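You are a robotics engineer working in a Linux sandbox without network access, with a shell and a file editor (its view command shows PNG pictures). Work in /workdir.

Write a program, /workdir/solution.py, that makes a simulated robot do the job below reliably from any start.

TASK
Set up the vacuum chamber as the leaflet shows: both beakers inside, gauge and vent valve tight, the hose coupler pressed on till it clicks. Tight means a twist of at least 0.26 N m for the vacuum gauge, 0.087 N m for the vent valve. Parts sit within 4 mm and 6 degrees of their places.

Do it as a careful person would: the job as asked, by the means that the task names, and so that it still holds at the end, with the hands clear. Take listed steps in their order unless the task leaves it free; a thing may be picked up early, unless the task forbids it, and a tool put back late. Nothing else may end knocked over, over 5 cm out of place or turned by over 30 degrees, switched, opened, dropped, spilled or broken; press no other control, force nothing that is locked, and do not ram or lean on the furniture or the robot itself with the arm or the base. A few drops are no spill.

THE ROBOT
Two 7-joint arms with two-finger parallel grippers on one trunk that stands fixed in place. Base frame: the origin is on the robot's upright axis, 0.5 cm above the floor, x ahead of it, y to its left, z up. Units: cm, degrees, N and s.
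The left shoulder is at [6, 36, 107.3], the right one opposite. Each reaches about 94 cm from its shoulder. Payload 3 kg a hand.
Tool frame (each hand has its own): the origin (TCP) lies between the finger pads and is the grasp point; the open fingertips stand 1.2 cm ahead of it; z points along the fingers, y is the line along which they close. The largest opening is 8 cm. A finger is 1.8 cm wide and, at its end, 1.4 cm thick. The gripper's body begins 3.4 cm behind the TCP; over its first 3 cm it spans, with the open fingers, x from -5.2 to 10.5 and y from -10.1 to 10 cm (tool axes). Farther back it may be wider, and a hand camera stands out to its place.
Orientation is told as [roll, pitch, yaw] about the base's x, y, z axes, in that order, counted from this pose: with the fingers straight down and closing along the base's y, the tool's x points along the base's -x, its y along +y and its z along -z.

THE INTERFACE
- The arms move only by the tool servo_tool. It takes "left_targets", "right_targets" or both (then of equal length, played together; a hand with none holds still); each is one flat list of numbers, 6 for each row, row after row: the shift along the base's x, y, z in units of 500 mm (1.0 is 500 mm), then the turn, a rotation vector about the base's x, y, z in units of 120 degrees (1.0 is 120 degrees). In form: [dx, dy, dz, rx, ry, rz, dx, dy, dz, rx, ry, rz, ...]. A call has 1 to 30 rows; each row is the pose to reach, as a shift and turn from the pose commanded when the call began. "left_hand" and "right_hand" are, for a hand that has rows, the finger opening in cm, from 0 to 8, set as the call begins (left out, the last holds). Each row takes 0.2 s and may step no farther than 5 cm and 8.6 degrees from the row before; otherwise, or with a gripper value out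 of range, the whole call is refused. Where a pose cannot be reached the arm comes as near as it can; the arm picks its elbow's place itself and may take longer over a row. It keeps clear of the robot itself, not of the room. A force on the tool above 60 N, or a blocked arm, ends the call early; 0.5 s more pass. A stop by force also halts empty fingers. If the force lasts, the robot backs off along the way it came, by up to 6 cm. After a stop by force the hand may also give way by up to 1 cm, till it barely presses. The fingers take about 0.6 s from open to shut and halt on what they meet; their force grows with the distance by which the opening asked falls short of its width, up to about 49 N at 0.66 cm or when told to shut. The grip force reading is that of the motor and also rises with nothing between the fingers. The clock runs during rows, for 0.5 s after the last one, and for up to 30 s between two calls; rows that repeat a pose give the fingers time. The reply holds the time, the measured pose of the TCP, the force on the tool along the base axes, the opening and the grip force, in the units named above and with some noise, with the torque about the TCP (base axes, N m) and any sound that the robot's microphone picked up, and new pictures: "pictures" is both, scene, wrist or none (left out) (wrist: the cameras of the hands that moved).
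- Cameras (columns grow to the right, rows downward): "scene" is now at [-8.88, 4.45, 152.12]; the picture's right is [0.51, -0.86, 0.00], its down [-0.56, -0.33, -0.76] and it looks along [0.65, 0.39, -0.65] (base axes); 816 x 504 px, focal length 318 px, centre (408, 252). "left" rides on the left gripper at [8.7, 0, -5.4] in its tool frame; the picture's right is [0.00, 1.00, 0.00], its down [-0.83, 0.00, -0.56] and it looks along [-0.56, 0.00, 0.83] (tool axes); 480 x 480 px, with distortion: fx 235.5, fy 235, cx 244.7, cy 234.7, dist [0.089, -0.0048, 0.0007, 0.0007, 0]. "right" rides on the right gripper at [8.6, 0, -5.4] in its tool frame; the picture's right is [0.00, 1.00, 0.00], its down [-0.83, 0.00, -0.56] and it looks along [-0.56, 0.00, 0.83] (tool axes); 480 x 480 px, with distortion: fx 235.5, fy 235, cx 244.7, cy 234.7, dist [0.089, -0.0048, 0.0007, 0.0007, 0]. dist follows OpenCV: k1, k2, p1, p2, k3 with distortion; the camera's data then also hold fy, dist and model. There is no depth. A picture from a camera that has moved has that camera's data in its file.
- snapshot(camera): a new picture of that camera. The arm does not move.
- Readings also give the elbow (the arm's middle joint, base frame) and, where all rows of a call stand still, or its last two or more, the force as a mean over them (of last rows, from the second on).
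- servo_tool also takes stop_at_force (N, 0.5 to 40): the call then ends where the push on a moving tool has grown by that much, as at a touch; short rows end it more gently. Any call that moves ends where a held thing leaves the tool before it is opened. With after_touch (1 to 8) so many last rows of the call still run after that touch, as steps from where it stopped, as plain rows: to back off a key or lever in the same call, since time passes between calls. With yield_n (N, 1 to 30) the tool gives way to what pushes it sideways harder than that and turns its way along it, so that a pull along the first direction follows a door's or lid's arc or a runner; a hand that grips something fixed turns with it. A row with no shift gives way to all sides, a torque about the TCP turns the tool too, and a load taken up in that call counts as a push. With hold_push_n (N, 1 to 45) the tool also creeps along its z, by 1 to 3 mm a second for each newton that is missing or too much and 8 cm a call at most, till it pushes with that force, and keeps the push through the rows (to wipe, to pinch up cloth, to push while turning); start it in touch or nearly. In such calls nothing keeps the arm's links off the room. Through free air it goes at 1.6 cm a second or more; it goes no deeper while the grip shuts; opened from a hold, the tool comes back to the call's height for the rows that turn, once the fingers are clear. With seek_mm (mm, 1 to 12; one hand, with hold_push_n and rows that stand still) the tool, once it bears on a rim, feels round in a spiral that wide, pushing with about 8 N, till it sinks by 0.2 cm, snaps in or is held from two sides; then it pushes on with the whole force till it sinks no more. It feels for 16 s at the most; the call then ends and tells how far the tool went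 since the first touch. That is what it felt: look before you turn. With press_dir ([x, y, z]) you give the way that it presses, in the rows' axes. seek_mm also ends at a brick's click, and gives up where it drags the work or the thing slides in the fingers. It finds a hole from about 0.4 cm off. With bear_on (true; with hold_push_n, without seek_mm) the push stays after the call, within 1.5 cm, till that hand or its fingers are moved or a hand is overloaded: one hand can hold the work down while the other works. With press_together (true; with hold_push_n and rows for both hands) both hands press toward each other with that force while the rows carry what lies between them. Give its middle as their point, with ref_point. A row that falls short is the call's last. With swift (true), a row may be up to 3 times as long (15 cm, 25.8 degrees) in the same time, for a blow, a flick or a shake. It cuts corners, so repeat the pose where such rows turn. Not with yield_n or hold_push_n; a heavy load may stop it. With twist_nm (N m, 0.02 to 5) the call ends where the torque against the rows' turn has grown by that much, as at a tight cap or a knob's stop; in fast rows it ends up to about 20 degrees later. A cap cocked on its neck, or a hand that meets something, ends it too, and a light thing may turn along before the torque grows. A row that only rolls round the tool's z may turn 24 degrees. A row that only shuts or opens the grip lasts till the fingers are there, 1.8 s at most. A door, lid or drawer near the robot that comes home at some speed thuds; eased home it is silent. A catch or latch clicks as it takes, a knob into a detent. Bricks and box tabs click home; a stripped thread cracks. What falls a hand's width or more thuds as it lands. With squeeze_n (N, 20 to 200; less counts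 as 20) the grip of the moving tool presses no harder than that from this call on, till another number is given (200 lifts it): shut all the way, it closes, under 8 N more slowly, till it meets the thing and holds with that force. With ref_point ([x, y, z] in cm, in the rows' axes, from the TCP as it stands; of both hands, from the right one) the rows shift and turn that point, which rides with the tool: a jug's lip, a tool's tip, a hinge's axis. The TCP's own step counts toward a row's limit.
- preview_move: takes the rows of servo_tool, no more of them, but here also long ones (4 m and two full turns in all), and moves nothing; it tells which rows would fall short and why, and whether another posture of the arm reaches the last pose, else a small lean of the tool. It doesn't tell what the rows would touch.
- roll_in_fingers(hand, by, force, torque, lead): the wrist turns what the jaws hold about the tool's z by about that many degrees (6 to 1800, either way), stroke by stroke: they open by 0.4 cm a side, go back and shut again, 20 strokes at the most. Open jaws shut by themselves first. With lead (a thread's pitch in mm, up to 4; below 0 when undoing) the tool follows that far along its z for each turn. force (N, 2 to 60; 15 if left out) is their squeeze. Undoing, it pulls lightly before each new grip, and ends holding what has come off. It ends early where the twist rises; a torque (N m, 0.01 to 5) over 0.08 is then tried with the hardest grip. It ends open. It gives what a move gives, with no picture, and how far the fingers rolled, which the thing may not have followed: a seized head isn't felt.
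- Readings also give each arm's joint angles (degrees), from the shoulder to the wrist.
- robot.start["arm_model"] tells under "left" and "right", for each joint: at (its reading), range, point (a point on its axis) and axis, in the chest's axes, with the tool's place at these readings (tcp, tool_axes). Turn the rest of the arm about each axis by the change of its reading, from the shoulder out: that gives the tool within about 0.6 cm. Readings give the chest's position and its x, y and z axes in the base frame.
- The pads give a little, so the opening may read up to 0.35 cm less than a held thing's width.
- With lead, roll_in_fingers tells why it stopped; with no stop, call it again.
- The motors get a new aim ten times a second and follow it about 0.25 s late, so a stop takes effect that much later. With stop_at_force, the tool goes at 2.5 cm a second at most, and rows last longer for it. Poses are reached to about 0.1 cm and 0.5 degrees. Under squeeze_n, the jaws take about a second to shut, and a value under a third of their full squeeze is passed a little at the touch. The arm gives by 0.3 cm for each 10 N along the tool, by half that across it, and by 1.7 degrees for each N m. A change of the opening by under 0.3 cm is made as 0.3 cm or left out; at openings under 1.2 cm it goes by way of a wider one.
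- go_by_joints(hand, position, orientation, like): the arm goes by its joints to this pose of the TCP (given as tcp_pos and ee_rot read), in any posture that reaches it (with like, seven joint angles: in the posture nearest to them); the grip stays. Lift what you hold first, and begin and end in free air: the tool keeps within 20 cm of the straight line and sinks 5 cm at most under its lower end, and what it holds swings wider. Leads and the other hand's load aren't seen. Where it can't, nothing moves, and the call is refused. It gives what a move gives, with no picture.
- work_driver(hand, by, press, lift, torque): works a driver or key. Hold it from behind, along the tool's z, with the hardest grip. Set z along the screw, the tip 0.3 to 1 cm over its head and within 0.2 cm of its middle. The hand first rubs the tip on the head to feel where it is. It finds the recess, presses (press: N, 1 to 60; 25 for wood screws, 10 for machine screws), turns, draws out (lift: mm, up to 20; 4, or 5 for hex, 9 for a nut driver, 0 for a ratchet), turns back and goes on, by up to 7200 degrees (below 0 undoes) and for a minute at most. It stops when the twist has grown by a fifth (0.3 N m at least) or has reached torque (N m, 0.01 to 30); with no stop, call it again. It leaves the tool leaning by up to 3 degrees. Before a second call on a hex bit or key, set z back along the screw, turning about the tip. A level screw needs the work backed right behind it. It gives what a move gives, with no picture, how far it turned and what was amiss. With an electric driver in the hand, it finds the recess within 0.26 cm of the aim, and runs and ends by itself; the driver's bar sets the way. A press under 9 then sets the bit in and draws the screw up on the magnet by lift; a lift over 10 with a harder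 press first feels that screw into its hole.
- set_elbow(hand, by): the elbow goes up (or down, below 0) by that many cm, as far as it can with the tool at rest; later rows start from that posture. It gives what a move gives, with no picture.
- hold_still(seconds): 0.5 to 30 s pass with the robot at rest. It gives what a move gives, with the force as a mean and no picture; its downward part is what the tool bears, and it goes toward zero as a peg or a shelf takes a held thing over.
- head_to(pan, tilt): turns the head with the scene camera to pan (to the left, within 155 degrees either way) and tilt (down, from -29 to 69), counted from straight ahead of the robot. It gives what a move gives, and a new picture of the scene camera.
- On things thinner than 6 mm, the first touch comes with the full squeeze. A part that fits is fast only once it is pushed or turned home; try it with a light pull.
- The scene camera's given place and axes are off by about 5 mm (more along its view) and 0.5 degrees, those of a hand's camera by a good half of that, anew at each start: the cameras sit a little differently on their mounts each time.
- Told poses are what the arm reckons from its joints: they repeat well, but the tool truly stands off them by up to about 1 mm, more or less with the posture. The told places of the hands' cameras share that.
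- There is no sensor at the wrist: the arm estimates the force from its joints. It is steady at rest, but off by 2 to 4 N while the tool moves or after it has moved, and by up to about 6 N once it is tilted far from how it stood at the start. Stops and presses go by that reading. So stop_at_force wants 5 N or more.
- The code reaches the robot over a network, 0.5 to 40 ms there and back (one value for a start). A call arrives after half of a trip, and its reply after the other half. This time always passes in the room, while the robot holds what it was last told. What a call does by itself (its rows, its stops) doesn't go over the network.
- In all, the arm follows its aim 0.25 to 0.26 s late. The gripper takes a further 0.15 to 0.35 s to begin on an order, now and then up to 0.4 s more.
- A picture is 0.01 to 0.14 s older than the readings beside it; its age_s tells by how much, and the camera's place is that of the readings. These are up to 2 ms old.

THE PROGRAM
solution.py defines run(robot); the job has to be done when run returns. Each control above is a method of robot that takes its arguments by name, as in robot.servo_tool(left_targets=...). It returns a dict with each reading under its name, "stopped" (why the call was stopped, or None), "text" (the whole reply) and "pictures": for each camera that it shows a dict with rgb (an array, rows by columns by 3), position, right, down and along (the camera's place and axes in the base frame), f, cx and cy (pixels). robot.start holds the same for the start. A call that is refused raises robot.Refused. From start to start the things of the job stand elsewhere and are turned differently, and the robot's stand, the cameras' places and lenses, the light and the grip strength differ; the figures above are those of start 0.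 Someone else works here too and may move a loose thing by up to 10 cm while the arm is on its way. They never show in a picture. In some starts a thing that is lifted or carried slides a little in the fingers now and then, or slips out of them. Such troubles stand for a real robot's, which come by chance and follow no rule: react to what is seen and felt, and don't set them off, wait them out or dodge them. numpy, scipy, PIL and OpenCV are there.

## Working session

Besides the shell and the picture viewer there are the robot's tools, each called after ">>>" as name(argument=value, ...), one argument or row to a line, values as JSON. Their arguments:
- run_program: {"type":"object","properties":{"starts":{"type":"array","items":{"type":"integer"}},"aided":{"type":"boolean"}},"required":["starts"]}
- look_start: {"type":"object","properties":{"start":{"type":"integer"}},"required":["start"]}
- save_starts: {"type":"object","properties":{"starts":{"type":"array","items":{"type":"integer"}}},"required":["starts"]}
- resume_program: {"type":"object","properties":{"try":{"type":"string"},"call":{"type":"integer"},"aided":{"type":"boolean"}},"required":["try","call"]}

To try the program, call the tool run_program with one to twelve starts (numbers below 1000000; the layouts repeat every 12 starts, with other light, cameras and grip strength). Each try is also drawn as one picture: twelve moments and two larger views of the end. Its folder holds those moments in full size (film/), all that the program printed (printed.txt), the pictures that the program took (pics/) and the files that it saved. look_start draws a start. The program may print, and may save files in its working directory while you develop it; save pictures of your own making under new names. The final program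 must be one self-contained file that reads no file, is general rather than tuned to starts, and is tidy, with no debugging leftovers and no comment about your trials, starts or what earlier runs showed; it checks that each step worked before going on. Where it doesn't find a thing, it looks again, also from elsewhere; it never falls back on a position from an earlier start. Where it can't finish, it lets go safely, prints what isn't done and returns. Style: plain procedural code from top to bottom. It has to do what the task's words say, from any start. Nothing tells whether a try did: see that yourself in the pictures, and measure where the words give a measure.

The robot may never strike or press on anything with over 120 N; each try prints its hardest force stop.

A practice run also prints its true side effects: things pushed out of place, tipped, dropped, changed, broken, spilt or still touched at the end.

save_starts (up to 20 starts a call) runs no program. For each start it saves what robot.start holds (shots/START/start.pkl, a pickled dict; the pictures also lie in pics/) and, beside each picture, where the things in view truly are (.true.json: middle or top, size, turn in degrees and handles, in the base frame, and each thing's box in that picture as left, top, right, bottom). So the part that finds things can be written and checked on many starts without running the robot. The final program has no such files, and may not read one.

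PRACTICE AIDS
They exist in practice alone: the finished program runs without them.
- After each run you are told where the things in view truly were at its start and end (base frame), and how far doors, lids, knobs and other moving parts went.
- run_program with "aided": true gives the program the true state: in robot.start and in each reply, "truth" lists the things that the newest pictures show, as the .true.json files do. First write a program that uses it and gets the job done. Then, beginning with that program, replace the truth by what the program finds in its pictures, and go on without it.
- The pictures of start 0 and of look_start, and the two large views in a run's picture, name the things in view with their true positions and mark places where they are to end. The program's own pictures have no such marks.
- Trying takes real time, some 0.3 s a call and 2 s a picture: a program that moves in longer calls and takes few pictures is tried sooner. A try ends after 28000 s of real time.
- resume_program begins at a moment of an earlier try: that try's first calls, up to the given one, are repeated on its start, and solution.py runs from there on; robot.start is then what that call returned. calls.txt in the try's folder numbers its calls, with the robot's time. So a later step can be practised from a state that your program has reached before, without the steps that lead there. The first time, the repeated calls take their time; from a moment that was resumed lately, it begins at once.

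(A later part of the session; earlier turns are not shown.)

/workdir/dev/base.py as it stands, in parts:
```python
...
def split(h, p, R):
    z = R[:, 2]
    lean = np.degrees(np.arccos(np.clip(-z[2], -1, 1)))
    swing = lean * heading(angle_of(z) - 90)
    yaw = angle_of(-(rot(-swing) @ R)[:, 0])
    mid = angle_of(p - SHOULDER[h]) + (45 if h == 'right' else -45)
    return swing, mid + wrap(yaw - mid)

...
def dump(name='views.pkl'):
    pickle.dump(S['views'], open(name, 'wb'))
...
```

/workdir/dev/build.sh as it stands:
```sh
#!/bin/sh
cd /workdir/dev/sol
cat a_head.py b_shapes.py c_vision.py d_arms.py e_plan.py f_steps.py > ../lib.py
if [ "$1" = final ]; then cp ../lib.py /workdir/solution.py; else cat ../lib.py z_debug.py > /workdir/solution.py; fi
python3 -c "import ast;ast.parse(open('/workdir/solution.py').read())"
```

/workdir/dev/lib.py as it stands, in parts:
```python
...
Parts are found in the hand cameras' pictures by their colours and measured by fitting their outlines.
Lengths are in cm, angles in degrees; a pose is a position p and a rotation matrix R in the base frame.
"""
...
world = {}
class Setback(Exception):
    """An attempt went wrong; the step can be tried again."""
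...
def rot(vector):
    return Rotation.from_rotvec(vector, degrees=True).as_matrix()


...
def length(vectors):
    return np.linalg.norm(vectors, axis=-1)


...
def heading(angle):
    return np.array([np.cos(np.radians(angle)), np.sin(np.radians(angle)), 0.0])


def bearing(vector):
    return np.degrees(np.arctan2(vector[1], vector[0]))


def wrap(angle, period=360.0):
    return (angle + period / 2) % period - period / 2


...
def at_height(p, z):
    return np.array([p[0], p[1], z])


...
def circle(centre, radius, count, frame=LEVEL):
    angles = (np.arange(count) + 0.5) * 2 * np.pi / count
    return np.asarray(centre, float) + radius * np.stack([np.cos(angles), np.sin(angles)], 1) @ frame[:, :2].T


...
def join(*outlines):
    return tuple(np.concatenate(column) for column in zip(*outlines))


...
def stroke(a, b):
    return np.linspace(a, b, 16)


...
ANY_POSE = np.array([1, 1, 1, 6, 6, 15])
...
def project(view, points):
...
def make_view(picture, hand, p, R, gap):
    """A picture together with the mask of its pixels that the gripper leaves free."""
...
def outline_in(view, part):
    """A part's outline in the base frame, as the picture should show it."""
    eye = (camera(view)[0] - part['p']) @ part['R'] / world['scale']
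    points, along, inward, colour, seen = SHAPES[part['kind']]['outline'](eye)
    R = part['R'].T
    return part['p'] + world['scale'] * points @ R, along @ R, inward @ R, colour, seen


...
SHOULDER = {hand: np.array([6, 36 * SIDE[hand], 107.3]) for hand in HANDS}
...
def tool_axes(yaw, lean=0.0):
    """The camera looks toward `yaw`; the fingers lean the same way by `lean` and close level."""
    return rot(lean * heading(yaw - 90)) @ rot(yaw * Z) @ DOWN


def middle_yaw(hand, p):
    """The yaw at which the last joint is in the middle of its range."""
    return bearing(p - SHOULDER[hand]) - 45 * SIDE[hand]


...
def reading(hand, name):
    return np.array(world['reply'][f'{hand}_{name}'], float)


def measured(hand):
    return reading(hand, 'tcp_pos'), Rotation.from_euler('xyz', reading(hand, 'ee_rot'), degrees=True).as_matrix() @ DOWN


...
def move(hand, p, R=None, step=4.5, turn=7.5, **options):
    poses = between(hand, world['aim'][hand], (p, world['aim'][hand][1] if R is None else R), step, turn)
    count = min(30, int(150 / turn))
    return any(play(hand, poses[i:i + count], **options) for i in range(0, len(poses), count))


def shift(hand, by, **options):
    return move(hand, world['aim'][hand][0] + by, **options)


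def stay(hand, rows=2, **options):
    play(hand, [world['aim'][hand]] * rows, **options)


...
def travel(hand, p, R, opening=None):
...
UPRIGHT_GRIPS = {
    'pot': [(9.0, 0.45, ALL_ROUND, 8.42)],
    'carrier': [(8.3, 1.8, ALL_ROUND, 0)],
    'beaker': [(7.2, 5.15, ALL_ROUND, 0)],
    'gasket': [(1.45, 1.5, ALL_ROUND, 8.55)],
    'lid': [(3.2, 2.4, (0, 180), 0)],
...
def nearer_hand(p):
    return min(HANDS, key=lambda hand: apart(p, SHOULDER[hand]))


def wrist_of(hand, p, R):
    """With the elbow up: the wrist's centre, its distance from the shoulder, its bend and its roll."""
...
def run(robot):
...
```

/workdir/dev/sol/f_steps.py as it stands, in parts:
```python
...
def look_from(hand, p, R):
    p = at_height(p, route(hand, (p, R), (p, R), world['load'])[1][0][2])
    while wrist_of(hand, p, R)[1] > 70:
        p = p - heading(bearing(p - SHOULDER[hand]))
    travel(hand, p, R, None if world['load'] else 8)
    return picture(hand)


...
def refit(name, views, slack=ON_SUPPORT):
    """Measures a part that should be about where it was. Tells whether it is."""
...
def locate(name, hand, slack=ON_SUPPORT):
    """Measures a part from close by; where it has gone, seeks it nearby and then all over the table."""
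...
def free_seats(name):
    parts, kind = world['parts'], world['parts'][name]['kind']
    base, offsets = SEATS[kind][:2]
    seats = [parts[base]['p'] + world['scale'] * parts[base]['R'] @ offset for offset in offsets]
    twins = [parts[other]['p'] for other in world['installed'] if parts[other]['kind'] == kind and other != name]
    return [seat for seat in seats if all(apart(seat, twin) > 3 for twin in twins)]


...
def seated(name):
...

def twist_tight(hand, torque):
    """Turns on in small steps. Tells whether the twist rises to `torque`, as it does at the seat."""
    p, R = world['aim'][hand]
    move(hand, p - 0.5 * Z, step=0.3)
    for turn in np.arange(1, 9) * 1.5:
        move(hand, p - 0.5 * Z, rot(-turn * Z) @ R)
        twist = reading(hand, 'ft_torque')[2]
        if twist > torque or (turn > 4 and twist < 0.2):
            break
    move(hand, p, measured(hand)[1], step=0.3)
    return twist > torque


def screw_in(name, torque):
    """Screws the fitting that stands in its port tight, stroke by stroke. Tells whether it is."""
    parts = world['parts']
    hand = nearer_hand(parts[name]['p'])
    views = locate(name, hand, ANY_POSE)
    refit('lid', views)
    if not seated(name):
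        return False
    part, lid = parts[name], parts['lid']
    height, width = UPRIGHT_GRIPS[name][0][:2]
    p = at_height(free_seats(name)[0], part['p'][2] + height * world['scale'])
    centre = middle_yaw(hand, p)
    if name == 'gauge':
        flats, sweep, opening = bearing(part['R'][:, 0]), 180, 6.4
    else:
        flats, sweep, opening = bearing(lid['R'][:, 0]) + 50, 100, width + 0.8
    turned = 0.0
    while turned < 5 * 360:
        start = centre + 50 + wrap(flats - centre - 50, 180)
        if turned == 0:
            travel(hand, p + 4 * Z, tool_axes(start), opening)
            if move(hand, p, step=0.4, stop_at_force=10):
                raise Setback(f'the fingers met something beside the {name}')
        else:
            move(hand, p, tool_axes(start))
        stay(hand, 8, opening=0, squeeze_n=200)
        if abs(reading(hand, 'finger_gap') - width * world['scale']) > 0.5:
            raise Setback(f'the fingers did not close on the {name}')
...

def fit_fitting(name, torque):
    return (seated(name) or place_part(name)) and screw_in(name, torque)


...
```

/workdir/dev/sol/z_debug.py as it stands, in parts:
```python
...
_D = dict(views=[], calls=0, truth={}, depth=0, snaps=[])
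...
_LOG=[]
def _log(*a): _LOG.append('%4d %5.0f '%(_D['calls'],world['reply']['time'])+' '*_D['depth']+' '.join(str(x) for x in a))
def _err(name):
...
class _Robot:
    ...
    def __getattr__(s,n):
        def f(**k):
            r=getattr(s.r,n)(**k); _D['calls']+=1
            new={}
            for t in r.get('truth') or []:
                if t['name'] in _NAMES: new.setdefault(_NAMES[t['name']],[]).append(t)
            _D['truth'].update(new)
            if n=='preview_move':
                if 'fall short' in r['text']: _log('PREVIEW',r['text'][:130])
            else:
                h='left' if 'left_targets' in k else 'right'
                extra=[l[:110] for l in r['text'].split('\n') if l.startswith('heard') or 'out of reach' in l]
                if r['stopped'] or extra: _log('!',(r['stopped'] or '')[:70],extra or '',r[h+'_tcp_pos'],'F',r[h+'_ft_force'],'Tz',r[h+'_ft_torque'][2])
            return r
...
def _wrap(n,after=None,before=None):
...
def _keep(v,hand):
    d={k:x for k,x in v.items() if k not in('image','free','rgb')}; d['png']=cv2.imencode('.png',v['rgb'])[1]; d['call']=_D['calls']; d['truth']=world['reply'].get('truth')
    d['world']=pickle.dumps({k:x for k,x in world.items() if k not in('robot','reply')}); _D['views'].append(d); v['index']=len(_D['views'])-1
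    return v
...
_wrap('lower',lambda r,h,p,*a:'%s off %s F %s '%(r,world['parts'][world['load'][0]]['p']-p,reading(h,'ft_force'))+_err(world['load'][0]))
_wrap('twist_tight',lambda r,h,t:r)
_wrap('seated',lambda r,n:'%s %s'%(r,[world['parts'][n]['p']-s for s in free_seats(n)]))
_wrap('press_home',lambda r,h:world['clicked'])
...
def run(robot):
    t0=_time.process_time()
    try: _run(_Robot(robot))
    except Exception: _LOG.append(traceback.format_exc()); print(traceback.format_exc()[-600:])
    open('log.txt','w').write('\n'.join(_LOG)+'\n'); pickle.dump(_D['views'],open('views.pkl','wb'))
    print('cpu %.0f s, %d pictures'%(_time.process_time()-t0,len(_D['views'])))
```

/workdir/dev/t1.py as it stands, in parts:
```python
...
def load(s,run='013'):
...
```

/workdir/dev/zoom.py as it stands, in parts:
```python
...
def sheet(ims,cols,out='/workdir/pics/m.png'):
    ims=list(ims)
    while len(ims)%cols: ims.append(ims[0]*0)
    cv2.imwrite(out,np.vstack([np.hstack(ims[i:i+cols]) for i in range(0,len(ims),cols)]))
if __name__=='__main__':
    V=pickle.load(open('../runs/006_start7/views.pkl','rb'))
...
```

View /workdir/pics/m.png

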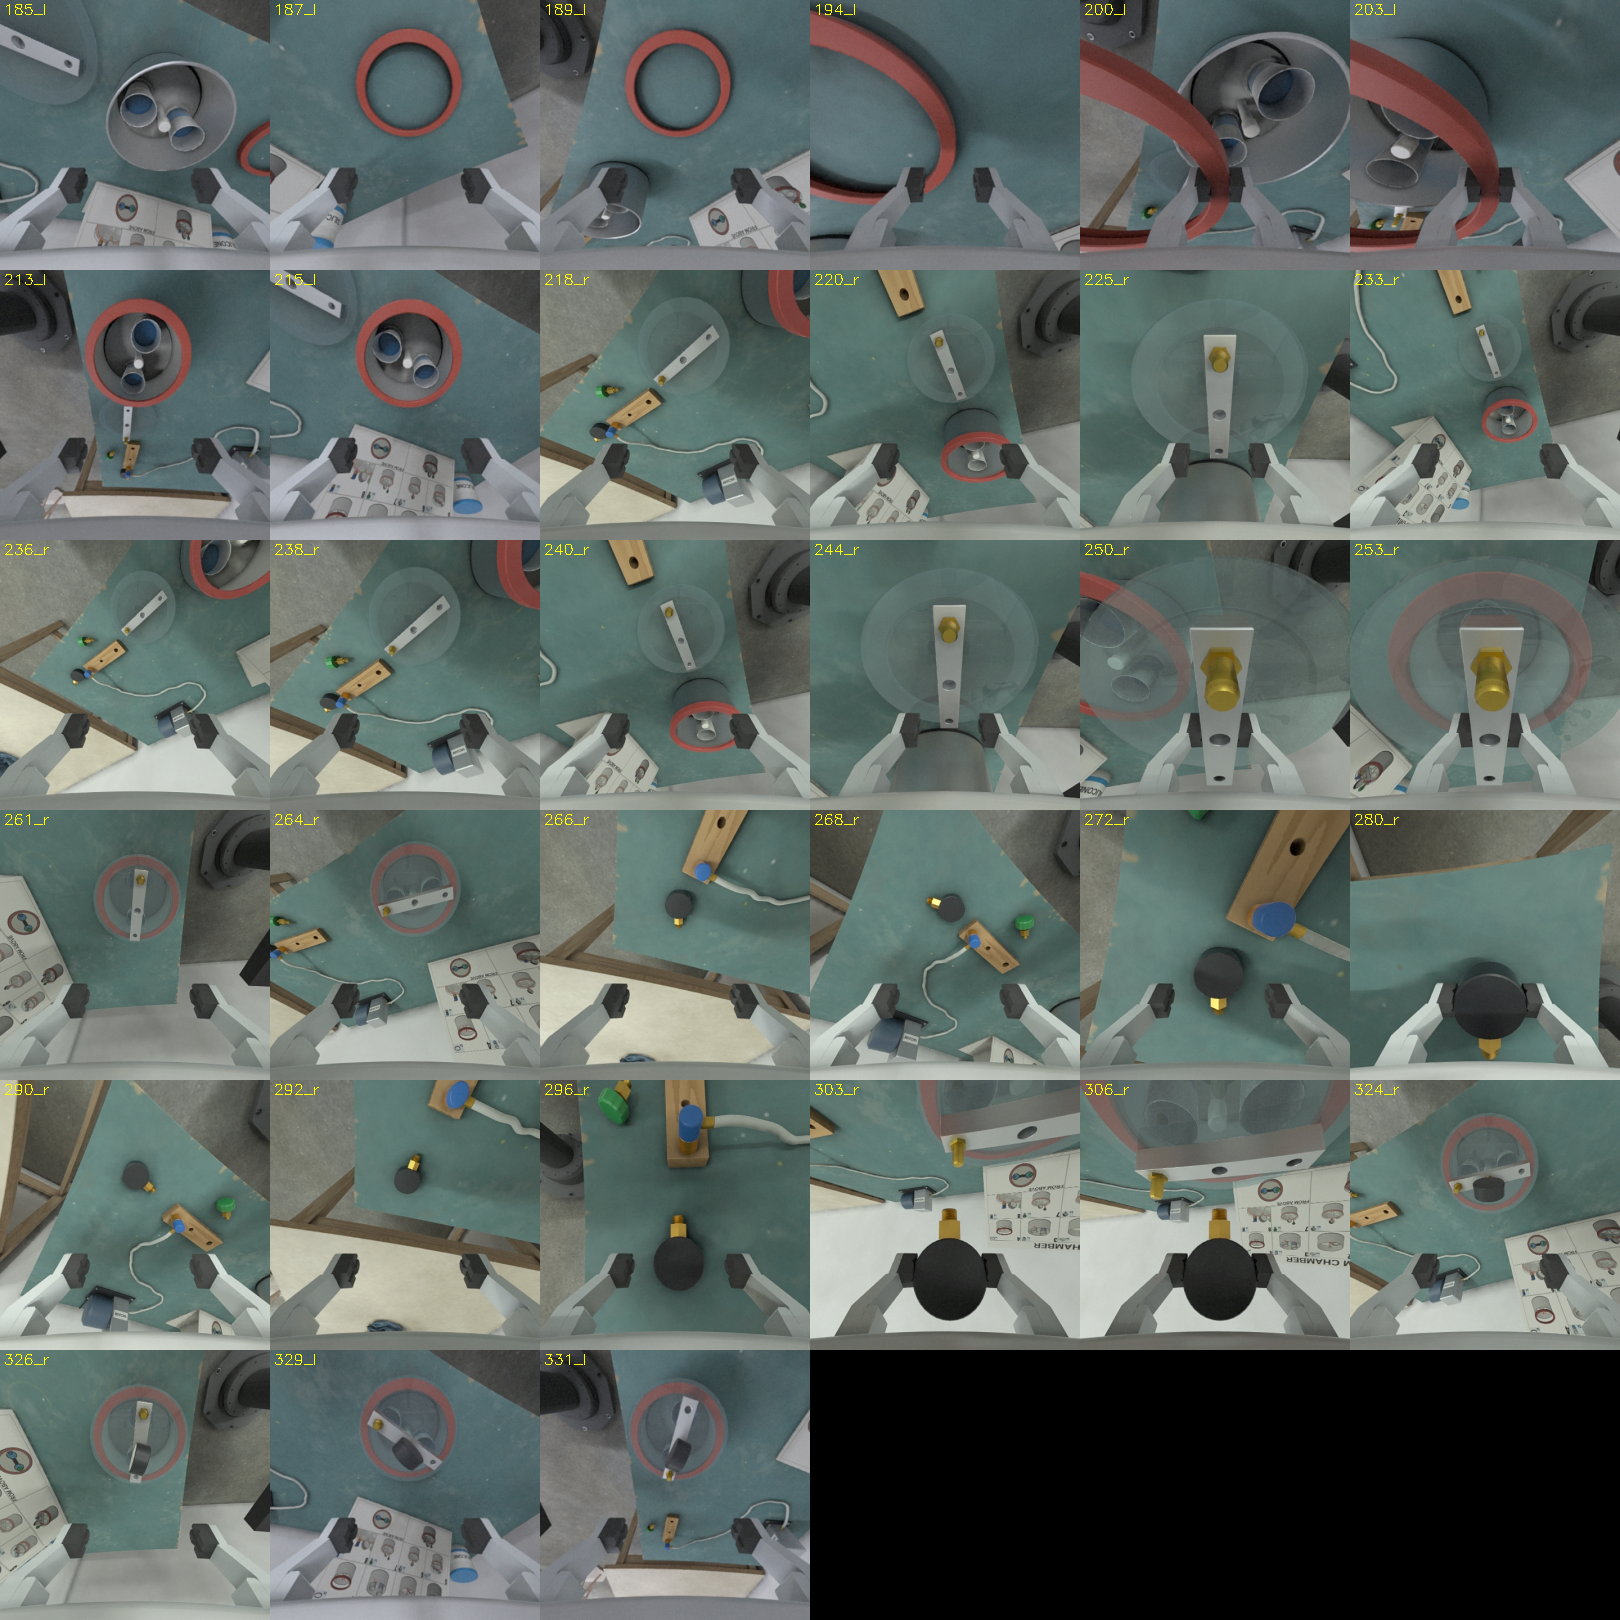

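```bash
cd /workdir/dev; python3 - <<'E'
s=open('sol/f_steps.py').read()
old=s[s.index("def twist_tight("):s.index("def fit_fitting(")]
new='''def twist_tight(hand, torque):
    """Turns on in small steps while bearing down on the lid. Tells whether the twist shows that the fitting is tight."""
    p, R = world['aim'][hand]
    move(hand, p - 0.6 * Z, step=0.3)
    twists = []
    for turn in range(1, 9):
        move(hand, p - 0.6 * Z, rot(-turn * Z) @ R)
        twists.append(reading(hand, 'ft_torque')[2])
        if twists[-1] > torque or (turn > 3 and twists[-1] < 0.2):
            break
    move(hand, p, measured(hand)[1], step=0.3)
    return twists[-1] > torque or min(twists[-4:]) > 0.7 * torque


def turn_fitting(hand, p, yaw, end, pace, torque):
    """One stroke with the fitting in the fingers. Gives the yaw that was reached and whether the fitting is tight."""
    move(hand, p - 0.3 * Z, step=0.3)
    for _ in range(10):
        stopped = move(hand, p - 0.3 * Z, tool_axes(max(end, yaw - min(95, 28 * pace))), turn=pace, twist_nm=0.35)
        tight = (stopped or reading(hand, 'ft_torque')[2] > 0.3) and twist_tight(hand, torque)
        yaw += wrap(bearing(-measured(hand)[1][:, 0]) - yaw)
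        if tight or yaw < end + 2:
            break
    return yaw, tight


def screw_in(name, torque):
    """Screws the fitting that stands in its port tight, stroke by stroke. Tells whether it is."""
    parts = world['parts']
    hand = nearer_hand(parts[name]['p'])
    views = locate(name, hand, ANY_POSE)
    refit('lid', views)
    if not seated(name):
        return False
    part = parts[name]
    height, width = world['scale'] * np.array(UPRIGHT_GRIPS[name][0][:2])
    p = at_height(free_seats(name)[0], part['p'][2] + height)
    centre = middle_yaw(hand, p)
    if name == 'gauge':
        end, opening = centre - 90, 6.4
    else:
        end, opening = centre - 50 + wrap(bearing(parts['lid']['R'][:, 0]) - centre, 180), width + 0.8
    for count in range(10 if name == 'gauge' else 17):
        start = end + (20 + (bearing(part['R'][:, 0]) - end - 20) % 180 if name == 'gauge' else 100)
        if count:
            move(hand, p, tool_axes(start), turn=15)
        else:
            travel(hand, p + 4 * Z, tool_axes(start), opening)
            if move(hand, p, step=0.4, stop_at_force=10):
                raise Setback(f'the fingers met something beside the {name}')
        stay(hand, 8, opening=0, squeeze_n=200)
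        if abs(reading(hand, 'finger_gap') - width) > 0.5:
            raise Setback(f'the fingers did not close on the {name}')
        p = at_height((p + measured(hand)[0]) / 2, p[2])
        pace = 5 if part.get('turned', 0) + start - end < 950 else 1.5
        yaw, tight = turn_fitting(hand, p, start, end, pace, torque)
        p = p - (start - yaw) / 360 * 0.11 * Z
        part.update(p=p - height * Z, R=rot(yaw * Z), turned=part.get('turned', 0) + start - yaw)
        move(hand, p, measured(hand)[1], step=0.3)
        stay(hand, 5, opening=opening)
        if tight:
            break
    shift(hand, 4 * Z, step=1.0)
    views = locate(name, hand, ANY_POSE)
    refit('lid', views)
    return tight and seated(name)


'''
s=s.replace(old,new)
s=s.replace("""    while wrist_of(hand, p, R)[1] > 70:
        p = p - heading(bearing(p - SHOULDER[hand]))
""","""    nearer = p - np.arange(50)[:, None] * heading(bearing(p - SHOULDER[hand]))
    p = next((q for q in nearer if wrist_of(hand, q, R)[1] <= 70), nearer[-1])
""")
open('sol/f_steps.py','w').write(s)
s=open('sol/z_debug.py').read()
s=s.replace("""def _log(*a): _LOG.append('%4d %5.0f '%(_D['calls'],world['reply']['time'])+' '*_D['depth']+' '.join(str(x) for x in a))""",
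"""_LIMIT=1500
class _TimeUp(Exception): pass
def _log(*a):
    with open('log.txt','a') as f: f.write('%4d %5.0f '%(_D['calls'],world['reply']['time'])+' '*_D['depth']+' '.join(str(x) for x in a)+'\\n')""")
s=s.replace("r=getattr(s.r,n)(**k); _D['calls']+=1","""if world['reply']['time']-s.start['time']>_LIMIT or _time.time()-_D['t0']>_LIMIT*2.4: raise _TimeUp()
            r=getattr(s.r,n)(**k); _D['calls']+=n!='preview_move'""")
s=s.replace("""                extra=[l""","""                with open('trace.txt','a') as f: f.write('%d %.1f (%d) %s n%d %s p%s r%s F%s T%s g%s %s\\n'%(_D['calls'],r['time'],_time.time()-_D['t0'],h[0],len(k.get(h+'_targets',[]))//6,{a:(round(b,2) if isinstance(b,float) else b) for a,b in k.items() if 'targets' not in a} or '',r[h+'_tcp_pos'],r[h+'_ee_rot'],r[h+'_ft_force'],r[h+'_ft_torque'],r[h+'_finger_gap'],(r['stopped'] or '')[:18]))
                extra=[l""")
s=s.replace("t0=_time.process_time()","t0=_time.process_time(); _D['t0']=_time.time()")
s=s.replace("_LOG.append(traceback.format_exc()); print(traceback.format_exc()[-600:])","_log(traceback.format_exc()); print(traceback.format_exc()[-200:])")
s=s.replace("open('log.txt','w').write('\\n'.join(_LOG)+'\\n'); ","")
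s=s.replace("print('cpu %.0f s, %d pictures'%(_time.process_time()-t0,len(_D['views'])))","print('cpu %.0f s, real %.0f s, %d pictures'%(_time.process_time()-t0,_time.time()-_D['t0'],len(_D['views'])))")
s=s.replace("_wrap('twist_tight',lambda r,h,t:r)","_wrap('twist_tight',lambda r,h,t:r)\n_wrap('turn_fitting',lambda r,h,p,yaw,*a:'%s by %d'%(r[1],yaw-r[0]))")
s=s.replace("cv2.imencode('.png',v['rgb'])[1]","cv2.imencode('.png',v['rgb'],[cv2.IMWRITE_PNG_COMPRESSION,3])[1]")
s=s.replace("pickle.dump(_D['views'],open('views.pkl','wb'))","[pickle.dump(_D['views'][i:i+60],open('views%d.pkl'%(i//60),'wb')) for i in range(0,len(_D['views']),60)]")
open('sol/z_debug.py','w').write(s)
E
grep -n "while " sol/*.py; ./build.sh; tail -12 sol/z_debug.py; python3 -m pyflakes lib.py 2>&1 | head
```

```text
sol/f_steps.py:416:    """Turns on in small steps while bearing down on the lid. Tells whether the twist shows that the fitting is tight."""
_wrap('turn_fitting',lambda r,h,p,yaw,*a:'%s by %d'%(r[1],yaw-r[0]))
_wrap('seated',lambda r,n:'%s %s'%(r,[world['parts'][n]['p']-s for s in free_seats(n)]))
_wrap('press_home',lambda r,h:world['clicked'])
for _n in ('place_part','screw_in','slide_pot','put_aside','bring_pot_near'): _wrap(_n,lambda r,*a,**k:r,lambda *a,**k:a[0] if a else '')
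_wrap('recover',None,lambda:world['load'] and world['load'][0])
_run=run
def run(robot):
    t0=_time.process_time(); _D['t0']=_time.time()
    try: _run(_Robot(robot))
    except Exception: _log(traceback.format_exc()); print(traceback.format_exc()[-200:])
    [pickle.dump(_D['views'][i:i+60],open('views%d.pkl'%(i//60),'wb')) for i in range(0,len(_D['views']),60)]
    print('cpu %.0f s, real %.0f s, %d pictures'%(_time.process_time()-t0,_time.time()-_D['t0'],len(_D['views'])))
python3.13: No module named pyflakes
```

```bash
cd /workdir/dev; sed -i 's/move(hand, p, tool_axes(start), turn=15)/move(hand, p, tool_axes(start))/' sol/f_steps.py; ./build.sh
```

```text
(no output)
```

>>> run_program(
  starts=[48,49,50,51,52,53,54,55,56,57,58,59],
  aided=true,
)

```text
start 48: the program ran to its end; ended at 901 s after 411 calls; force stops 0; side effects: dg vent on the floor; picture: runs/018_start48/film.png
truly, at the start (base frame, cm): vacuum pot middle [78.8, 37.1, 78.7], turned 113.0 degrees; cup carrier middle [56.3, 40.8, 78.0], turned 91.0 degrees; silicone beaker middle [67.0, 54.8, 77.5], turned -79.0 degrees; silicone beaker middle [75.3, 60.6, 77.5], turned 159.0 degrees; rim gasket middle [52.8, 68.3, 74.3], turned 10.0 degrees; chamber lid middle [65.8, 10.9, 76.5], turned -72.0 degrees; vacuum gauge middle [60.4, -15.2, 74.6], turned -43.0 degrees; vent valve middle [59.1, -5.9, 75.0], turned -41.0 degrees; hose coupler middle [72.4, -17.8, 77.5], turned -85.0 degrees; fittings holder middle [71.2, -11.1, 75.3], turned -85.0 degrees
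truly, at the end (base frame, cm): 
Trying again: the gasket has moved
Stopped: the valve was not found. Not done: valve, coupler
cpu 35 s, real 815 s, 97 pictures

start 49: the program ran to its end; ended at 906 s after 419 calls; force stops 0; side effects: none; picture: runs/018_start49/film.png
truly, at the start (base frame, cm): vacuum pot middle [87.6, 8.5, 78.7], turned -82.0 degrees; cup carrier middle [64.9, 11.3, 78.0], turned 13.0 degrees; silicone beaker middle [74.2, 27.2, 77.5], turned -54.0 degrees; silicone beaker middle [81.8, 44.0, 77.5], turned 178.0 degrees; rim gasket middle [65.8, 42.9, 74.3], turned -78.0 degrees; chamber lid middle [70.3, -8.5, 76.5], turned -83.0 degrees; vacuum gauge middle [77.9, -39.8, 74.6], turned -21.0 degrees; vent valve middle [65.9, -24.5, 75.0], turned 81.0 degrees; hose coupler middle [76.5, -34.2, 77.5], turned -87.0 degrees; fittings holder middle [75.6, -27.4, 75.3], turned -87.0 degrees
truly, at the end (base frame, cm): vacuum pot middle [66.1, 11.8, 78.7], turned -81.0 degrees; cup carrier middle [66.0, 11.8, 78.5], turned -91.0 degrees; silicone beaker middle [66.0, 7.2, 78.5], turned -40.0 degrees; silicone beaker middle [66.1, 16.3, 78.5], turned 178.0 degrees; rim gasket middle [66.0, 11.8, 83.8], turned -81.0 degrees; chamber lid middle [68.0, 37.3, 76.5], turned -63.0 degrees; vacuum gauge middle [68.0, 37.3, 79.9], turned 103.0 degrees; vent valve middle [65.9, -24.5, 75.0], turned 81.0 degrees; hose coupler middle [76.5, -34.2, 77.5], turned -87.0 degrees
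Trying again: the lid is not where it was
Stopped: the gauge was not found. Not done: gauge, valve, coupler
cpu 34 s, real 849 s, 100 pictures

start 50: the program ran to its end; ended at 1239 s after 600 calls; force stops 0; side effects: none; picture: runs/018_start50/film.png
truly, at the start (base frame, cm): vacuum pot middle [86.8, 5.8, 79.6], turned -93.0 degrees; cup carrier middle [61.1, 15.4, 78.9], turned -173.0 degrees; silicone beaker middle [78.5, 22.0, 78.4], turned -22.0 degrees; silicone beaker middle [69.7, 35.7, 78.4], turned 14.0 degrees; rim gasket middle [65.7, 50.4, 75.2], turned 99.0 degrees; chamber lid middle [70.1, -10.8, 77.4], turned -79.0 degrees; vacuum gauge middle [66.0, -28.0, 75.5], turned 12.0 degrees; vent valve middle [79.0, -47.4, 75.9], turned 80.0 degrees; hose coupler middle [78.1, -36.4, 78.4], turned -71.0 degrees; fittings holder middle [75.7, -30.1, 76.2], turned -73.0 degrees
truly, at the end (base frame, cm): vacuum pot middle [66.9, 10.8, 79.6], turned -99.0 degrees; cup carrier middle [67.0, 10.5, 79.4], turned 87.0 degrees; silicone beaker middle [66.9, 5.9, 79.4], turned 7.0 degrees; silicone beaker middle [67.3, 15.0, 79.4], turned 18.0 degrees; rim gasket middle [66.8, 10.8, 84.7], turned 94.0 degrees; chamber lid middle [66.8, 10.9, 87.9], turned -99.0 degrees; vacuum gauge middle [66.8, 10.9, 91.3], turned -38.0 degrees; vent valve middle [67.7, 16.8, 90.1], turned 145.0 degrees; hose coupler middle [66.3, 5.0, 91.1], turned -85.0 degrees
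Trying again: the second beaker did not go into its place
The chamber is set up.
cpu 40 s, real 1228 s, 97 pictures

start 51: the program ran to its end; ended at 152 s after 64 calls; force stops 0; side effects: none; picture: runs/018_start51/film.png
truly, at the start (base frame, cm): vacuum pot middle [85.7, 3.6, 78.5], turned -84.0 degrees; cup carrier middle [63.2, 20.4, 77.8], turned 90.0 degrees; silicone beaker middle [85.2, 38.6, 77.3], turned 4.0 degrees; silicone beaker middle [81.6, 21.6, 77.3], turned -98.0 degrees; rim gasket middle [57.1, 45.8, 74.1], turned 85.0 degrees; chamber lid middle [67.0, -8.8, 76.3], turned -81.0 degrees; vacuum gauge middle [65.1, -26.6, 74.4], turned 159.0 degrees; vent valve middle [69.7, -44.5, 74.8], turned -66.0 degrees; hose coupler middle [74.8, -38.5, 77.3], turned -77.0 degrees; fittings holder middle [72.7, -32.0, 75.1], turned -77.0 degrees
truly, at the end (base frame, cm): vacuum pot middle [85.7, 3.6, 78.5], turned -84.0 degrees; cup carrier middle [63.2, 20.4, 77.8], turned 90.0 degrees; silicone beaker middle [85.2, 38.6, 77.3], turned 4.0 degrees; silicone beaker middle [81.6, 21.6, 77.3], turned -98.0 degrees; rim gasket middle [57.1, 45.8, 74.1], turned 85.0 degrees; chamber lid middle [67.0, -8.8, 76.3], turned -81.0 degrees; vacuum gauge middle [65.1, -26.6, 74.4], turned 159.0 degrees; vent valve middle [69.7, -44.5, 74.8], turned -66.0 degrees; hose coupler middle [74.8, -38.5, 77.3], turned -77.0 degrees; fittings holder middle [72.7, -32.0, 75.1], turned -77.0 degrees
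File "solution.py", line 477, in finger_grey
    return hues(view['image'][rows, columns])
                ~~~~~~~~~~~~~^^^^^^^^^^^^^^^
IndexError: index 480 is out of bounds for axis 1 with size 480

cpu 13 s, real 122 s, 28 pictures

start 52: the program ran to its end; ended at 1389 s after 634 calls; force stops 0; side effects: none; picture: runs/018_start52/film.png
truly, at the start (base frame, cm): vacuum pot middle [83.3, 18.9, 79.5], turned -173.0 degrees; cup carrier middle [63.6, 21.4, 78.7], turned -85.0 degrees; silicone beaker middle [69.9, 7.7, 78.2], turned 150.0 degrees; silicone beaker middle [82.5, 36.1, 78.2], turned 42.0 degrees; rim gasket middle [62.8, 46.3, 75.0], turned -79.0 degrees; chamber lid middle [72.2, -8.7, 77.2], turned -80.0 degrees; vacuum gauge middle [61.8, -34.9, 75.3], turned 113.0 degrees; vent valve middle [68.1, -44.6, 75.7], turned -169.0 degrees; hose coupler middle [68.7, -38.9, 78.2], turned -86.0 degrees; fittings holder middle [67.7, -32.1, 76.0], turned -86.0 degrees
truly, at the end (base frame, cm): vacuum pot middle [64.9, 20.0, 79.5], turned 177.0 degrees; cup carrier middle [65.2, 20.1, 79.2], turned -103.0 degrees; silicone beaker middle [64.2, 15.6, 79.2], turned 120.0 degrees; silicone beaker middle [66.2, 24.6, 79.2], turned -15.0 degrees; rim gasket middle [64.9, 20.0, 84.5], turned -78.0 degrees; chamber lid middle [64.9, 19.9, 87.7], turned -102.0 degrees; vacuum gauge middle [64.9, 19.9, 91.2], turned 178.0 degrees; vent valve middle [66.2, 25.8, 89.9], turned 83.0 degrees; hose coupler middle [64.1, 13.7, 90.9], turned -126.0 degrees
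Trying again: the first beaker has moved
Trying again: the gasket is not where it was
Trying again: the valve does not sit in the fingers as it should
Trying again: the coupler has moved
The chamber is set up.
cpu 44 s, real 1360 s, 113 pictures

start 53: the program ran to its end; ended at 443 s after 221 calls; force stops 0; side effects: none; picture: runs/018_start53/film.png
truly, at the start (base frame, cm): vacuum pot middle [86.5, 2.0, 79.3], turned -77.0 degrees; cup carrier middle [65.3, 15.0, 78.6], turned -97.0 degrees; silicone beaker middle [60.4, 28.9, 78.1], turned -101.0 degrees; silicone beaker middle [82.1, 18.1, 78.1], turned 33.0 degrees; rim gasket middle [60.8, 45.4, 74.9], turned 76.0 degrees; chamber lid middle [65.4, -11.2, 77.1], turned -92.0 degrees; vacuum gauge middle [54.5, -24.5, 75.2], turned 148.0 degrees; vent valve middle [57.6, -45.6, 75.6], turned 16.0 degrees; hose coupler middle [66.0, -41.8, 78.1], turned -96.0 degrees; fittings holder middle [66.2, -35.0, 75.9], turned -96.0 degrees; vacuum hose middle [92.2, -33.6, 75.4]
truly, at the end (base frame, cm): vacuum pot middle [65.4, 9.8, 79.3], turned -87.0 degrees; cup carrier middle [65.3, 9.7, 79.1], turned -102.0 degrees; silicone beaker middle [60.4, 28.9, 78.1], turned -101.0 degrees; silicone beaker middle [94.0, 52.5, 76.4], turned -145.0 degrees; rim gasket middle [60.8, 45.4, 74.9], turned 76.0 degrees; chamber lid middle [65.4, -11.2, 77.1], turned -92.0 degrees; vacuum gauge middle [54.5, -24.5, 75.2], turned 148.0 degrees; vent valve middle [57.6, -45.6, 75.6], turned 16.0 degrees; hose coupler middle [66.0, -41.8, 78.1], turned -96.0 degrees
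Trying again: the carrier is not where it was
Trying again: there is no way to take the first beaker
Trying again: there is no way to take the first beaker
Trying again: there is no way to take the first beaker
Trying again: there is no way to take the first beaker
Trying again: there is no way to take the first beaker
Trying again: there is no way to take the first beaker
Trying again: there is no way to take the first beaker
Stopped: there is no way to take the first beaker. Not done: first beaker, second beaker, gasket, lid, gauge, valve, coupler
cpu 31 s, real 333 s, 73 pictures

start 54: the program ran to its end; ended at 1399 s after 649 calls; force stops 0; side effects: none; picture: runs/018_start54/film.png
truly, at the start (base frame, cm): vacuum pot middle [86.4, -1.4, 79.3], turned -98.0 degrees; cup carrier middle [65.8, 22.8, 78.5], turned -100.0 degrees; silicone beaker middle [71.6, 4.9, 78.1], turned 20.0 degrees; silicone beaker middle [84.7, 18.3, 78.1], turned 56.0 degrees; rim gasket middle [72.3, 44.4, 74.8], turned 1.0 degrees; chamber lid middle [64.8, -10.6, 77.0], turned -88.0 degrees; vacuum gauge middle [62.3, -36.7, 75.1], turned -155.0 degrees; vent valve middle [55.9, -29.5, 75.5], turned -126.0 degrees; hose coupler middle [67.6, -42.6, 78.0], turned -88.0 degrees; fittings holder middle [66.8, -35.8, 75.8], turned -88.0 degrees
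truly, at the end (base frame, cm): vacuum pot middle [69.2, 12.2, 79.3], turned -106.0 degrees; cup carrier middle [69.5, 12.2, 79.0], turned 81.0 degrees; silicone beaker middle [70.2, 16.6, 79.1], turned 20.0 degrees; silicone beaker middle [68.8, 7.5, 79.1], turned 29.0 degrees; rim gasket middle [69.2, 12.2, 84.3], turned -27.0 degrees; chamber lid middle [69.2, 12.3, 87.5], turned -103.0 degrees; vacuum gauge middle [69.2, 12.3, 91.0], turned -32.0 degrees; vent valve middle [72.5, 29.2, 76.4], turned -128.0 degrees; hose coupler middle [67.6, -42.6, 78.0], turned -88.0 degrees
Trying again: stopped in row 4 (left hand): the held thing left the tool; the commanded pose is now the measured one
Trying again: stopped in row 4 (left hand): the held thing left the tool; the commanded pose is now the measured one
Trying again: stopped in row 4 (right hand): the held thing left the tool; the commanded pose is now the measured one
Trying again: there is no way to take the valve
Trying again: the valve has moved
Trying again: the valve did not go into its place
Stopped: the valve was not found. Not done: valve, coupler
cpu 49 s, real 1187 s, 137 pictures

start 55: the program ran to its end; ended at 336 s after 159 calls; force stops 0; side effects: none; picture: runs/018_start55/film.png
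truly, at the start (base frame, cm): vacuum pot middle [84.3, 12.4, 79.6], turned 1.0 degrees; cup carrier middle [62.2, 13.6, 78.8], turned 163.0 degrees; silicone beaker middle [82.9, 27.6, 78.3], turned -54.0 degrees; silicone beaker middle [81.4, 48.7, 78.3], turned -37.0 degrees; rim gasket middle [62.6, 40.1, 75.1], turned -77.0 degrees; chamber lid middle [67.0, -13.6, 77.3], turned -84.0 degrees; vacuum gauge middle [71.3, -47.6, 75.4], turned -154.0 degrees; vent valve middle [63.1, -32.9, 75.8], turned 66.0 degrees; hose coupler middle [71.8, -39.8, 78.3], turned -89.0 degrees; fittings holder middle [71.1, -33.0, 76.1], turned -89.0 degrees
truly, at the end (base frame, cm): vacuum pot middle [66.1, 8.5, 79.6], turned 6.0 degrees; cup carrier middle [66.2, 8.3, 79.3], turned 85.0 degrees; silicone beaker middle [85.5, 43.9, 76.6], turned -33.0 degrees; silicone beaker middle [81.4, 48.7, 78.3], turned -37.0 degrees; rim gasket middle [62.6, 40.1, 75.1], turned -77.0 degrees; chamber lid middle [67.0, -13.6, 77.3], turned -84.0 degrees; vacuum gauge middle [71.3, -47.6, 75.4], turned -154.0 degrees; vent valve middle [63.1, -32.9, 75.8], turned 66.0 degrees; hose coupler middle [71.8, -39.8, 78.3], turned -89.0 degrees
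Trying again: stopped in row 7 (left hand): the held thing left the tool; the commanded pose is now the measured one
Trying again: there is no way to take the first beaker
Trying again: there is no way to take the first beaker
Trying again: there is no way to take the first beaker
Trying again: there is no way to take the first beaker
Trying again: there is no way to take the first beaker
Trying again: there is no way to take the first beaker
Trying again: there is no way to take the first beaker
Stopped: there is no way to take the first beaker. Not done: first beaker, second beaker, gasket, lid, gauge, valve, coupler
cpu 29 s, real 256 s, 50 pictures

start 56: the program ran to its end; ended at 1213 s after 578 calls; force stops 0; side effects: none; picture: runs/018_start56/film.png
truly, at the start (base frame, cm): vacuum pot middle [85.2, 28.2, 78.5], turned 14.0 degrees; cup carrier middle [63.6, 29.8, 77.8], turned -96.0 degrees; silicone beaker middle [89.3, 46.2, 77.3], turned -96.0 degrees; silicone beaker middle [81.5, 49.7, 77.3], turned -174.0 degrees; rim gasket middle [64.3, 55.9, 74.1], turned 109.0 degrees; chamber lid middle [75.0, 2.5, 76.3], turned -84.0 degrees; vacuum gauge middle [58.1, -22.7, 74.4], turned 4.0 degrees; vent valve middle [60.1, -14.1, 74.8], turned 29.0 degrees; hose coupler middle [70.9, -27.4, 77.3], turned -88.0 degrees; fittings holder middle [70.1, -20.6, 75.1], turned -88.0 degrees
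truly, at the end (base frame, cm): vacuum pot middle [65.8, 22.3, 78.5], turned 16.0 degrees; cup carrier middle [66.0, 22.5, 78.3], turned -89.0 degrees; silicone beaker middle [65.8, 27.1, 78.3], turned -172.0 degrees; silicone beaker middle [66.1, 17.8, 78.3], turned 139.0 degrees; rim gasket middle [65.8, 22.4, 83.6], turned 105.0 degrees; chamber lid middle [65.8, 22.5, 86.8], turned -91.0 degrees; vacuum gauge middle [65.8, 22.5, 90.3], turned -34.0 degrees; vent valve middle [65.9, 28.5, 89.0], turned 89.0 degrees; hose coupler middle [66.3, 16.6, 90.0], turned -86.0 degrees
Trying again: the carrier has moved
The chamber is set up.
cpu 38 s, real 1213 s, 102 pictures

start 57: the program ran to its end; ended at 1453 s after 681 calls; force stops 0; side effects: none; picture: runs/018_start57/film.png
truly, at the start (base frame, cm): vacuum pot middle [84.6, -2.1, 78.3], turned -87.0 degrees; cup carrier middle [64.8, 15.4, 77.6], turned -98.0 degrees; silicone beaker middle [62.3, 1.0, 77.1], turned 105.0 degrees; silicone beaker middle [81.7, 14.1, 77.1], turned 118.0 degrees; rim gasket middle [79.9, 36.5, 73.9], turned 97.0 degrees; chamber lid middle [61.6, -17.1, 76.1], turned -94.0 degrees; vacuum gauge middle [53.4, -32.2, 74.2], turned -14.0 degrees; vent valve middle [61.7, -54.4, 74.6], turned 85.0 degrees; hose coupler middle [59.7, -47.6, 77.1], turned -100.0 degrees; fittings holder middle [60.3, -40.8, 74.9], turned -100.0 degrees
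truly, at the end (base frame, cm): vacuum pot middle [68.3, 5.7, 78.3], turned -93.0 degrees; cup carrier middle [68.3, 5.7, 78.1], turned -96.0 degrees; silicone beaker middle [68.0, 1.1, 78.1], turned 177.0 degrees; silicone beaker middle [68.8, 10.2, 78.1], turned 145.0 degrees; rim gasket middle [68.3, 5.6, 83.4], turned 97.0 degrees; chamber lid middle [68.4, 5.7, 86.6], turned -98.0 degrees; vacuum gauge middle [68.4, 5.7, 90.0], turned -33.0 degrees; vent valve middle [69.3, 11.6, 88.8], turned 99.0 degrees; hose coupler middle [64.1, -18.3, 75.1], turned -150.0 degrees; fittings holder middle [60.3, -40.8, 74.9], turned -100.0 degrees
Trying again: the valve has moved
Trying again: the coupler did not go into its place
Trying again: the coupler has moved
Trying again: the coupler has moved
Trying again: the coupler has moved
Trying again: the coupler has moved
Trying again: the coupler has moved
Trying again: the coupler has moved
Trying again: the coupler has moved
Stopped: the coupler has moved. Not done: coupler
cpu 38 s, real 1530 s, 125 pictures

start 58: the program ran to its end; ended at 507 s after 242 calls; force stops 0; side effects: none; picture: runs/018_start58/film.png
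truly, at the start (base frame, cm): vacuum pot middle [79.3, 33.0, 79.7], turned -49.0 degrees; cup carrier middle [54.9, 41.6, 79.0], turned -74.0 degrees; silicone beaker middle [68.0, 49.0, 78.5], turned -55.0 degrees; silicone beaker middle [81.3, 50.6, 78.5], turned -15.0 degrees; rim gasket middle [55.2, 69.8, 75.3], turned 62.0 degrees; chamber lid middle [62.7, 8.4, 77.5], turned -77.0 degrees; vacuum gauge middle [81.1, 15.3, 75.6], turned -159.0 degrees; vent valve middle [73.3, -21.2, 76.0], turned 172.0 degrees; hose coupler middle [71.3, -16.4, 78.5], turned -78.0 degrees; fittings holder middle [69.3, -9.9, 76.3], turned -78.0 degrees
truly, at the end (base frame, cm): vacuum pot middle [59.1, 29.0, 79.7], turned -50.0 degrees; cup carrier middle [59.3, 29.0, 79.5], turned -91.0 degrees; silicone beaker middle [59.5, 33.7, 79.5], turned -56.0 degrees; silicone beaker middle [59.4, 24.5, 79.5], turned -13.0 degrees; rim gasket middle [59.1, 28.9, 84.8], turned 63.0 degrees; chamber lid middle [59.1, 28.9, 88.0], turned -91.0 degrees; vacuum gauge middle [61.8, 53.7, 75.6], turned 150.0 degrees; vent valve middle [73.3, -21.2, 76.0], turned 172.0 degrees; hose coupler middle [71.3, -16.4, 78.5], turned -78.0 degrees
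Stopped: the gauge was not found. Not done: gauge, valve, coupler
cpu 28 s, real 400 s, 72 pictures

start 59: the program ran to its end; ended at 919 s after 406 calls; force stops 0; side effects: none; picture: runs/018_start59/film.png
truly, at the start (base frame, cm): vacuum pot middle [85.6, 8.5, 80.0], turned 179.0 degrees; cup carrier middle [60.6, 22.8, 79.3], turned 80.0 degrees; silicone beaker middle [84.0, 55.3, 78.8], turned -88.0 degrees; silicone beaker middle [83.6, 26.3, 78.8], turned -115.0 degrees; rim gasket middle [61.4, 53.7, 75.6], turned 115.0 degrees; chamber lid middle [64.4, -2.5, 77.8], turned -86.0 degrees; vacuum gauge middle [75.2, -41.3, 75.9], turned -124.0 degrees; vent valve middle [58.5, -29.0, 76.3], turned -48.0 degrees; hose coupler middle [68.5, -37.1, 78.8], turned -82.0 degrees; fittings holder middle [67.0, -30.4, 76.6], turned -82.0 degrees
truly, at the end (base frame, cm): vacuum pot middle [65.2, 17.6, 80.0], turned 167.0 degrees; cup carrier middle [65.4, 17.5, 79.8], turned 80.0 degrees; silicone beaker middle [66.4, 22.0, 79.8], turned -57.0 degrees; silicone beaker middle [64.8, 12.9, 79.8], turned -81.0 degrees; rim gasket middle [65.2, 17.6, 85.1], turned 115.0 degrees; chamber lid middle [65.2, 17.7, 88.3], turned -90.0 degrees; vacuum gauge middle [65.2, 17.7, 91.7], turned -164.0 degrees; vent valve middle [57.1, 4.5, 76.0], turned 171.0 degrees; hose coupler middle [68.5, -37.1, 78.8], turned -82.0 degrees
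Trying again: the valve does not sit in the fingers as it should
Stopped: the valve was not found. Not done: valve, coupler
cpu 30 s, real 798 s, 98 pictures
```

```bash
cd /workdir/dev; cat > dbg.py <<'E'
import pickle,glob,sys,copy,time
exec(open('/workdir/dev/lib.py').read())
from zoom import sheet
np.set_printoptions(precision=2,suppress=True,linewidth=200)
_C={}
def raw(run):
    if run not in _C:
        d=glob.glob('/workdir/runs/%s_start%s'%tuple(run.split(':')))[0]
        _C[run]=[v for f in sorted(glob.glob(d+'/views*.pkl')) for v in pickle.load(open(f,'rb'))]
    return _C[run]
def get(run,i,restore=False):
    d=dict(raw(run)[i]); d['rgb']=cv2.imdecode(d['png'],1)
    if restore or not world: world.clear(); world.update(pickle.loads(d['world']))
    v=make_view(d,d['hand'],d['p'],d['R'],d['gap']); v['index']=i; v['run']=run
    return v
def draw(v,parts=(),size=400,at=None,half=6):
    im=(255*(v['rgb'][:,:,::-1]/255.)**.7).astype(np.uint8)
    c,s=np.array([240.,240]),size/480
    if at is not None:
        c=project(v,np.array(at,float)); s=size/2/(half*v['f']/length(at-v['position']))
    im=cv2.warpAffine(im,np.array([[s,0,size/2-s*c[0]],[0,s,size/2-s*c[1]]]),(size,size),flags=cv2.INTER_CUBIC)
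    for part,col in zip(parts,[(0,255,255),(255,0,255),(0,255,0),(255,255,0)]*3):
        P,_,_,_,seen=outline_in(v,part)
        for q in (project(v,P[seen])-c)*s+size/2: cv2.circle(im,(int(q[0]),int(q[1])),1,col,-1)
    cv2.putText(im,'%s v%d'%(v['run'],v['index']),(3,14),0,.5,(0,255,255)); return im
def truth(v,word): return [t for t in v['truth'] or [] if word in t['name']]
if __name__=='__main__':
    ims=[]
    for a in sys.argv[2:]:
        run,idx,*names=a.split('/')
        for i in idx.split(','):
            v=get(run,int(i),True); ims.append(draw(v,[p for n,p in world['parts'].items() if any(k in n for k in names)],int(sys.argv[1])))
    sheet(ims,1600//int(sys.argv[1]))
E
cat > lg <<'E'
#!/bin/sh
# lg run start from to
awk -v a=${3:-0} -v b=${4:-99999} '$1+0>=a && $1+0<=b' /workdir/runs/$1_start$2/log.txt | tr -s ' ' | sed 's/\[ /[/g; s/ \]/]/g' | cut -c1-${5:-190}
E
chmod +x lg; ./lg 018 48 360; echo; ./lg 018 58 195; echo; ./lg 018 59 335
```

```text
 398 894 search -> False valve c[60.41 36.87 89.78] y0 t0.3 m39 | err [-14.49 -63.73 86.08] y51.0 t12
 398 894 place_part RAISED the valve was not found
 398 894 recover None

 198 437 measure_load -> v59 hold [-4.45 -0.01 2.23] [-83.3 83.9 -58.46] gauge c[61.56 53.3 77.6] y150 t90.2 m65 | err [-0.14 -0.2 0.] y151.0 t90
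 201 439 ! stopped in row 17 (left hand): the force on the tool changed by as muc [62.39, 54.66, 76.17] F [-1.4, 1.2, 1.9] Tz 0.27
 202 444 lower -> True off [0.04 0.07 0.03] F [-2.8 0.3 6.8] gauge c[61.74 53.55 75.58] y149 t90.0 m65 | err [-0.06 -0.15 -0.02] y150.0 t90
 204 448 put_aside -> None
 204 448 place_part -> False
 204 448 seated -> False [array([0.83, 21.5 , -12.61])]
 204 448 place_part gauge
 210 459 refit -> False v[60, 61] gauge c[61.74 53.55 75.58] y149 t90.0 m65 | err [-0.06 -0.15 -0.02] y150.0 t90
 210 459 search -> False gauge c[61.74 53.55 75.58] y149 t90.0 m65 | err [-0.06 -0.15 -0.02] y150.0 t90
 214 467 search -> True gauge c[61.86 53.71 75.55] y150 t90.0 m53 | err [0.06 0.01 -0.05] y150.0 t90
 219 476 refit -> False v[64, 65] gauge c[61.86 53.71 75.55] y150 t90.0 m53 | err [0.06 0.01 -0.05] y150.0 t90
 219 476 search -> False gauge c[61.86 53.71 75.55] y150 t90.0 m53 | err [0.06 0.01 -0.05] y150.0 t90
 223 484 search -> True gauge c[61.88 53.71 75.55] y150 t90.0 m50 | err [0.08 0.01 -0.05] y150.0 t90
 228 492 refit -> False v[68, 69] gauge c[61.88 53.71 75.55] y150 t90.0 m50 | err [0.08 0.01 -0.05] y150.0 t90
 228 492 search -> False gauge c[61.88 53.71 75.55] y150 t90.0 m50 | err [0.08 0.01 -0.05] y150.0 t90
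 232 501 search -> True gauge c[61.86 53.73 75.55] y150 t90.0 m50 | err [0.06 0.03 -0.05] y150.0 t90
 232 501 place_part RAISED the gauge was not found
 232 501 recover None

 337 794 measure_load RAISED the valve does not sit in the fingers as it should
 337 794 place_part RAISED the valve does not sit in the fingers as it should
 337 794 recover valve
 341 807 ! stopped in row 13 (right hand): the force on the tool changed by as mu [67.73, -3.9, 79.71] F [-0.4, 1.6, -1.6] Tz 0.02
 343 813 seated -> False [array([2.71, -27.59, -12.8])]
 343 813 place_part valve
 349 829 refit -> False v[80, 81] valve c[68.02 -3.96 78.11] y75 t1.1 m58 | err [10.92 -8.46 2.11] y171.0 t72
 349 829 search -> False valve c[68.02 -3.96 78.11] y75 t1.1 m58 | err [10.92 -8.46 2.11] y171.0 t72
 353 837 search -> False valve c[68.02 -3.96 78.11] y75 t1.1 m58 | err [10.92 -8.46 2.11] y171.0 t72
 392 912 search -> False valve c[68.02 -3.96 78.11] y75 t1.1 m58 | err [10.92 -8.46 2.11] y171.0 t72
 392 912 place_part RAISED the valve was not found
 392 912 recover None
```

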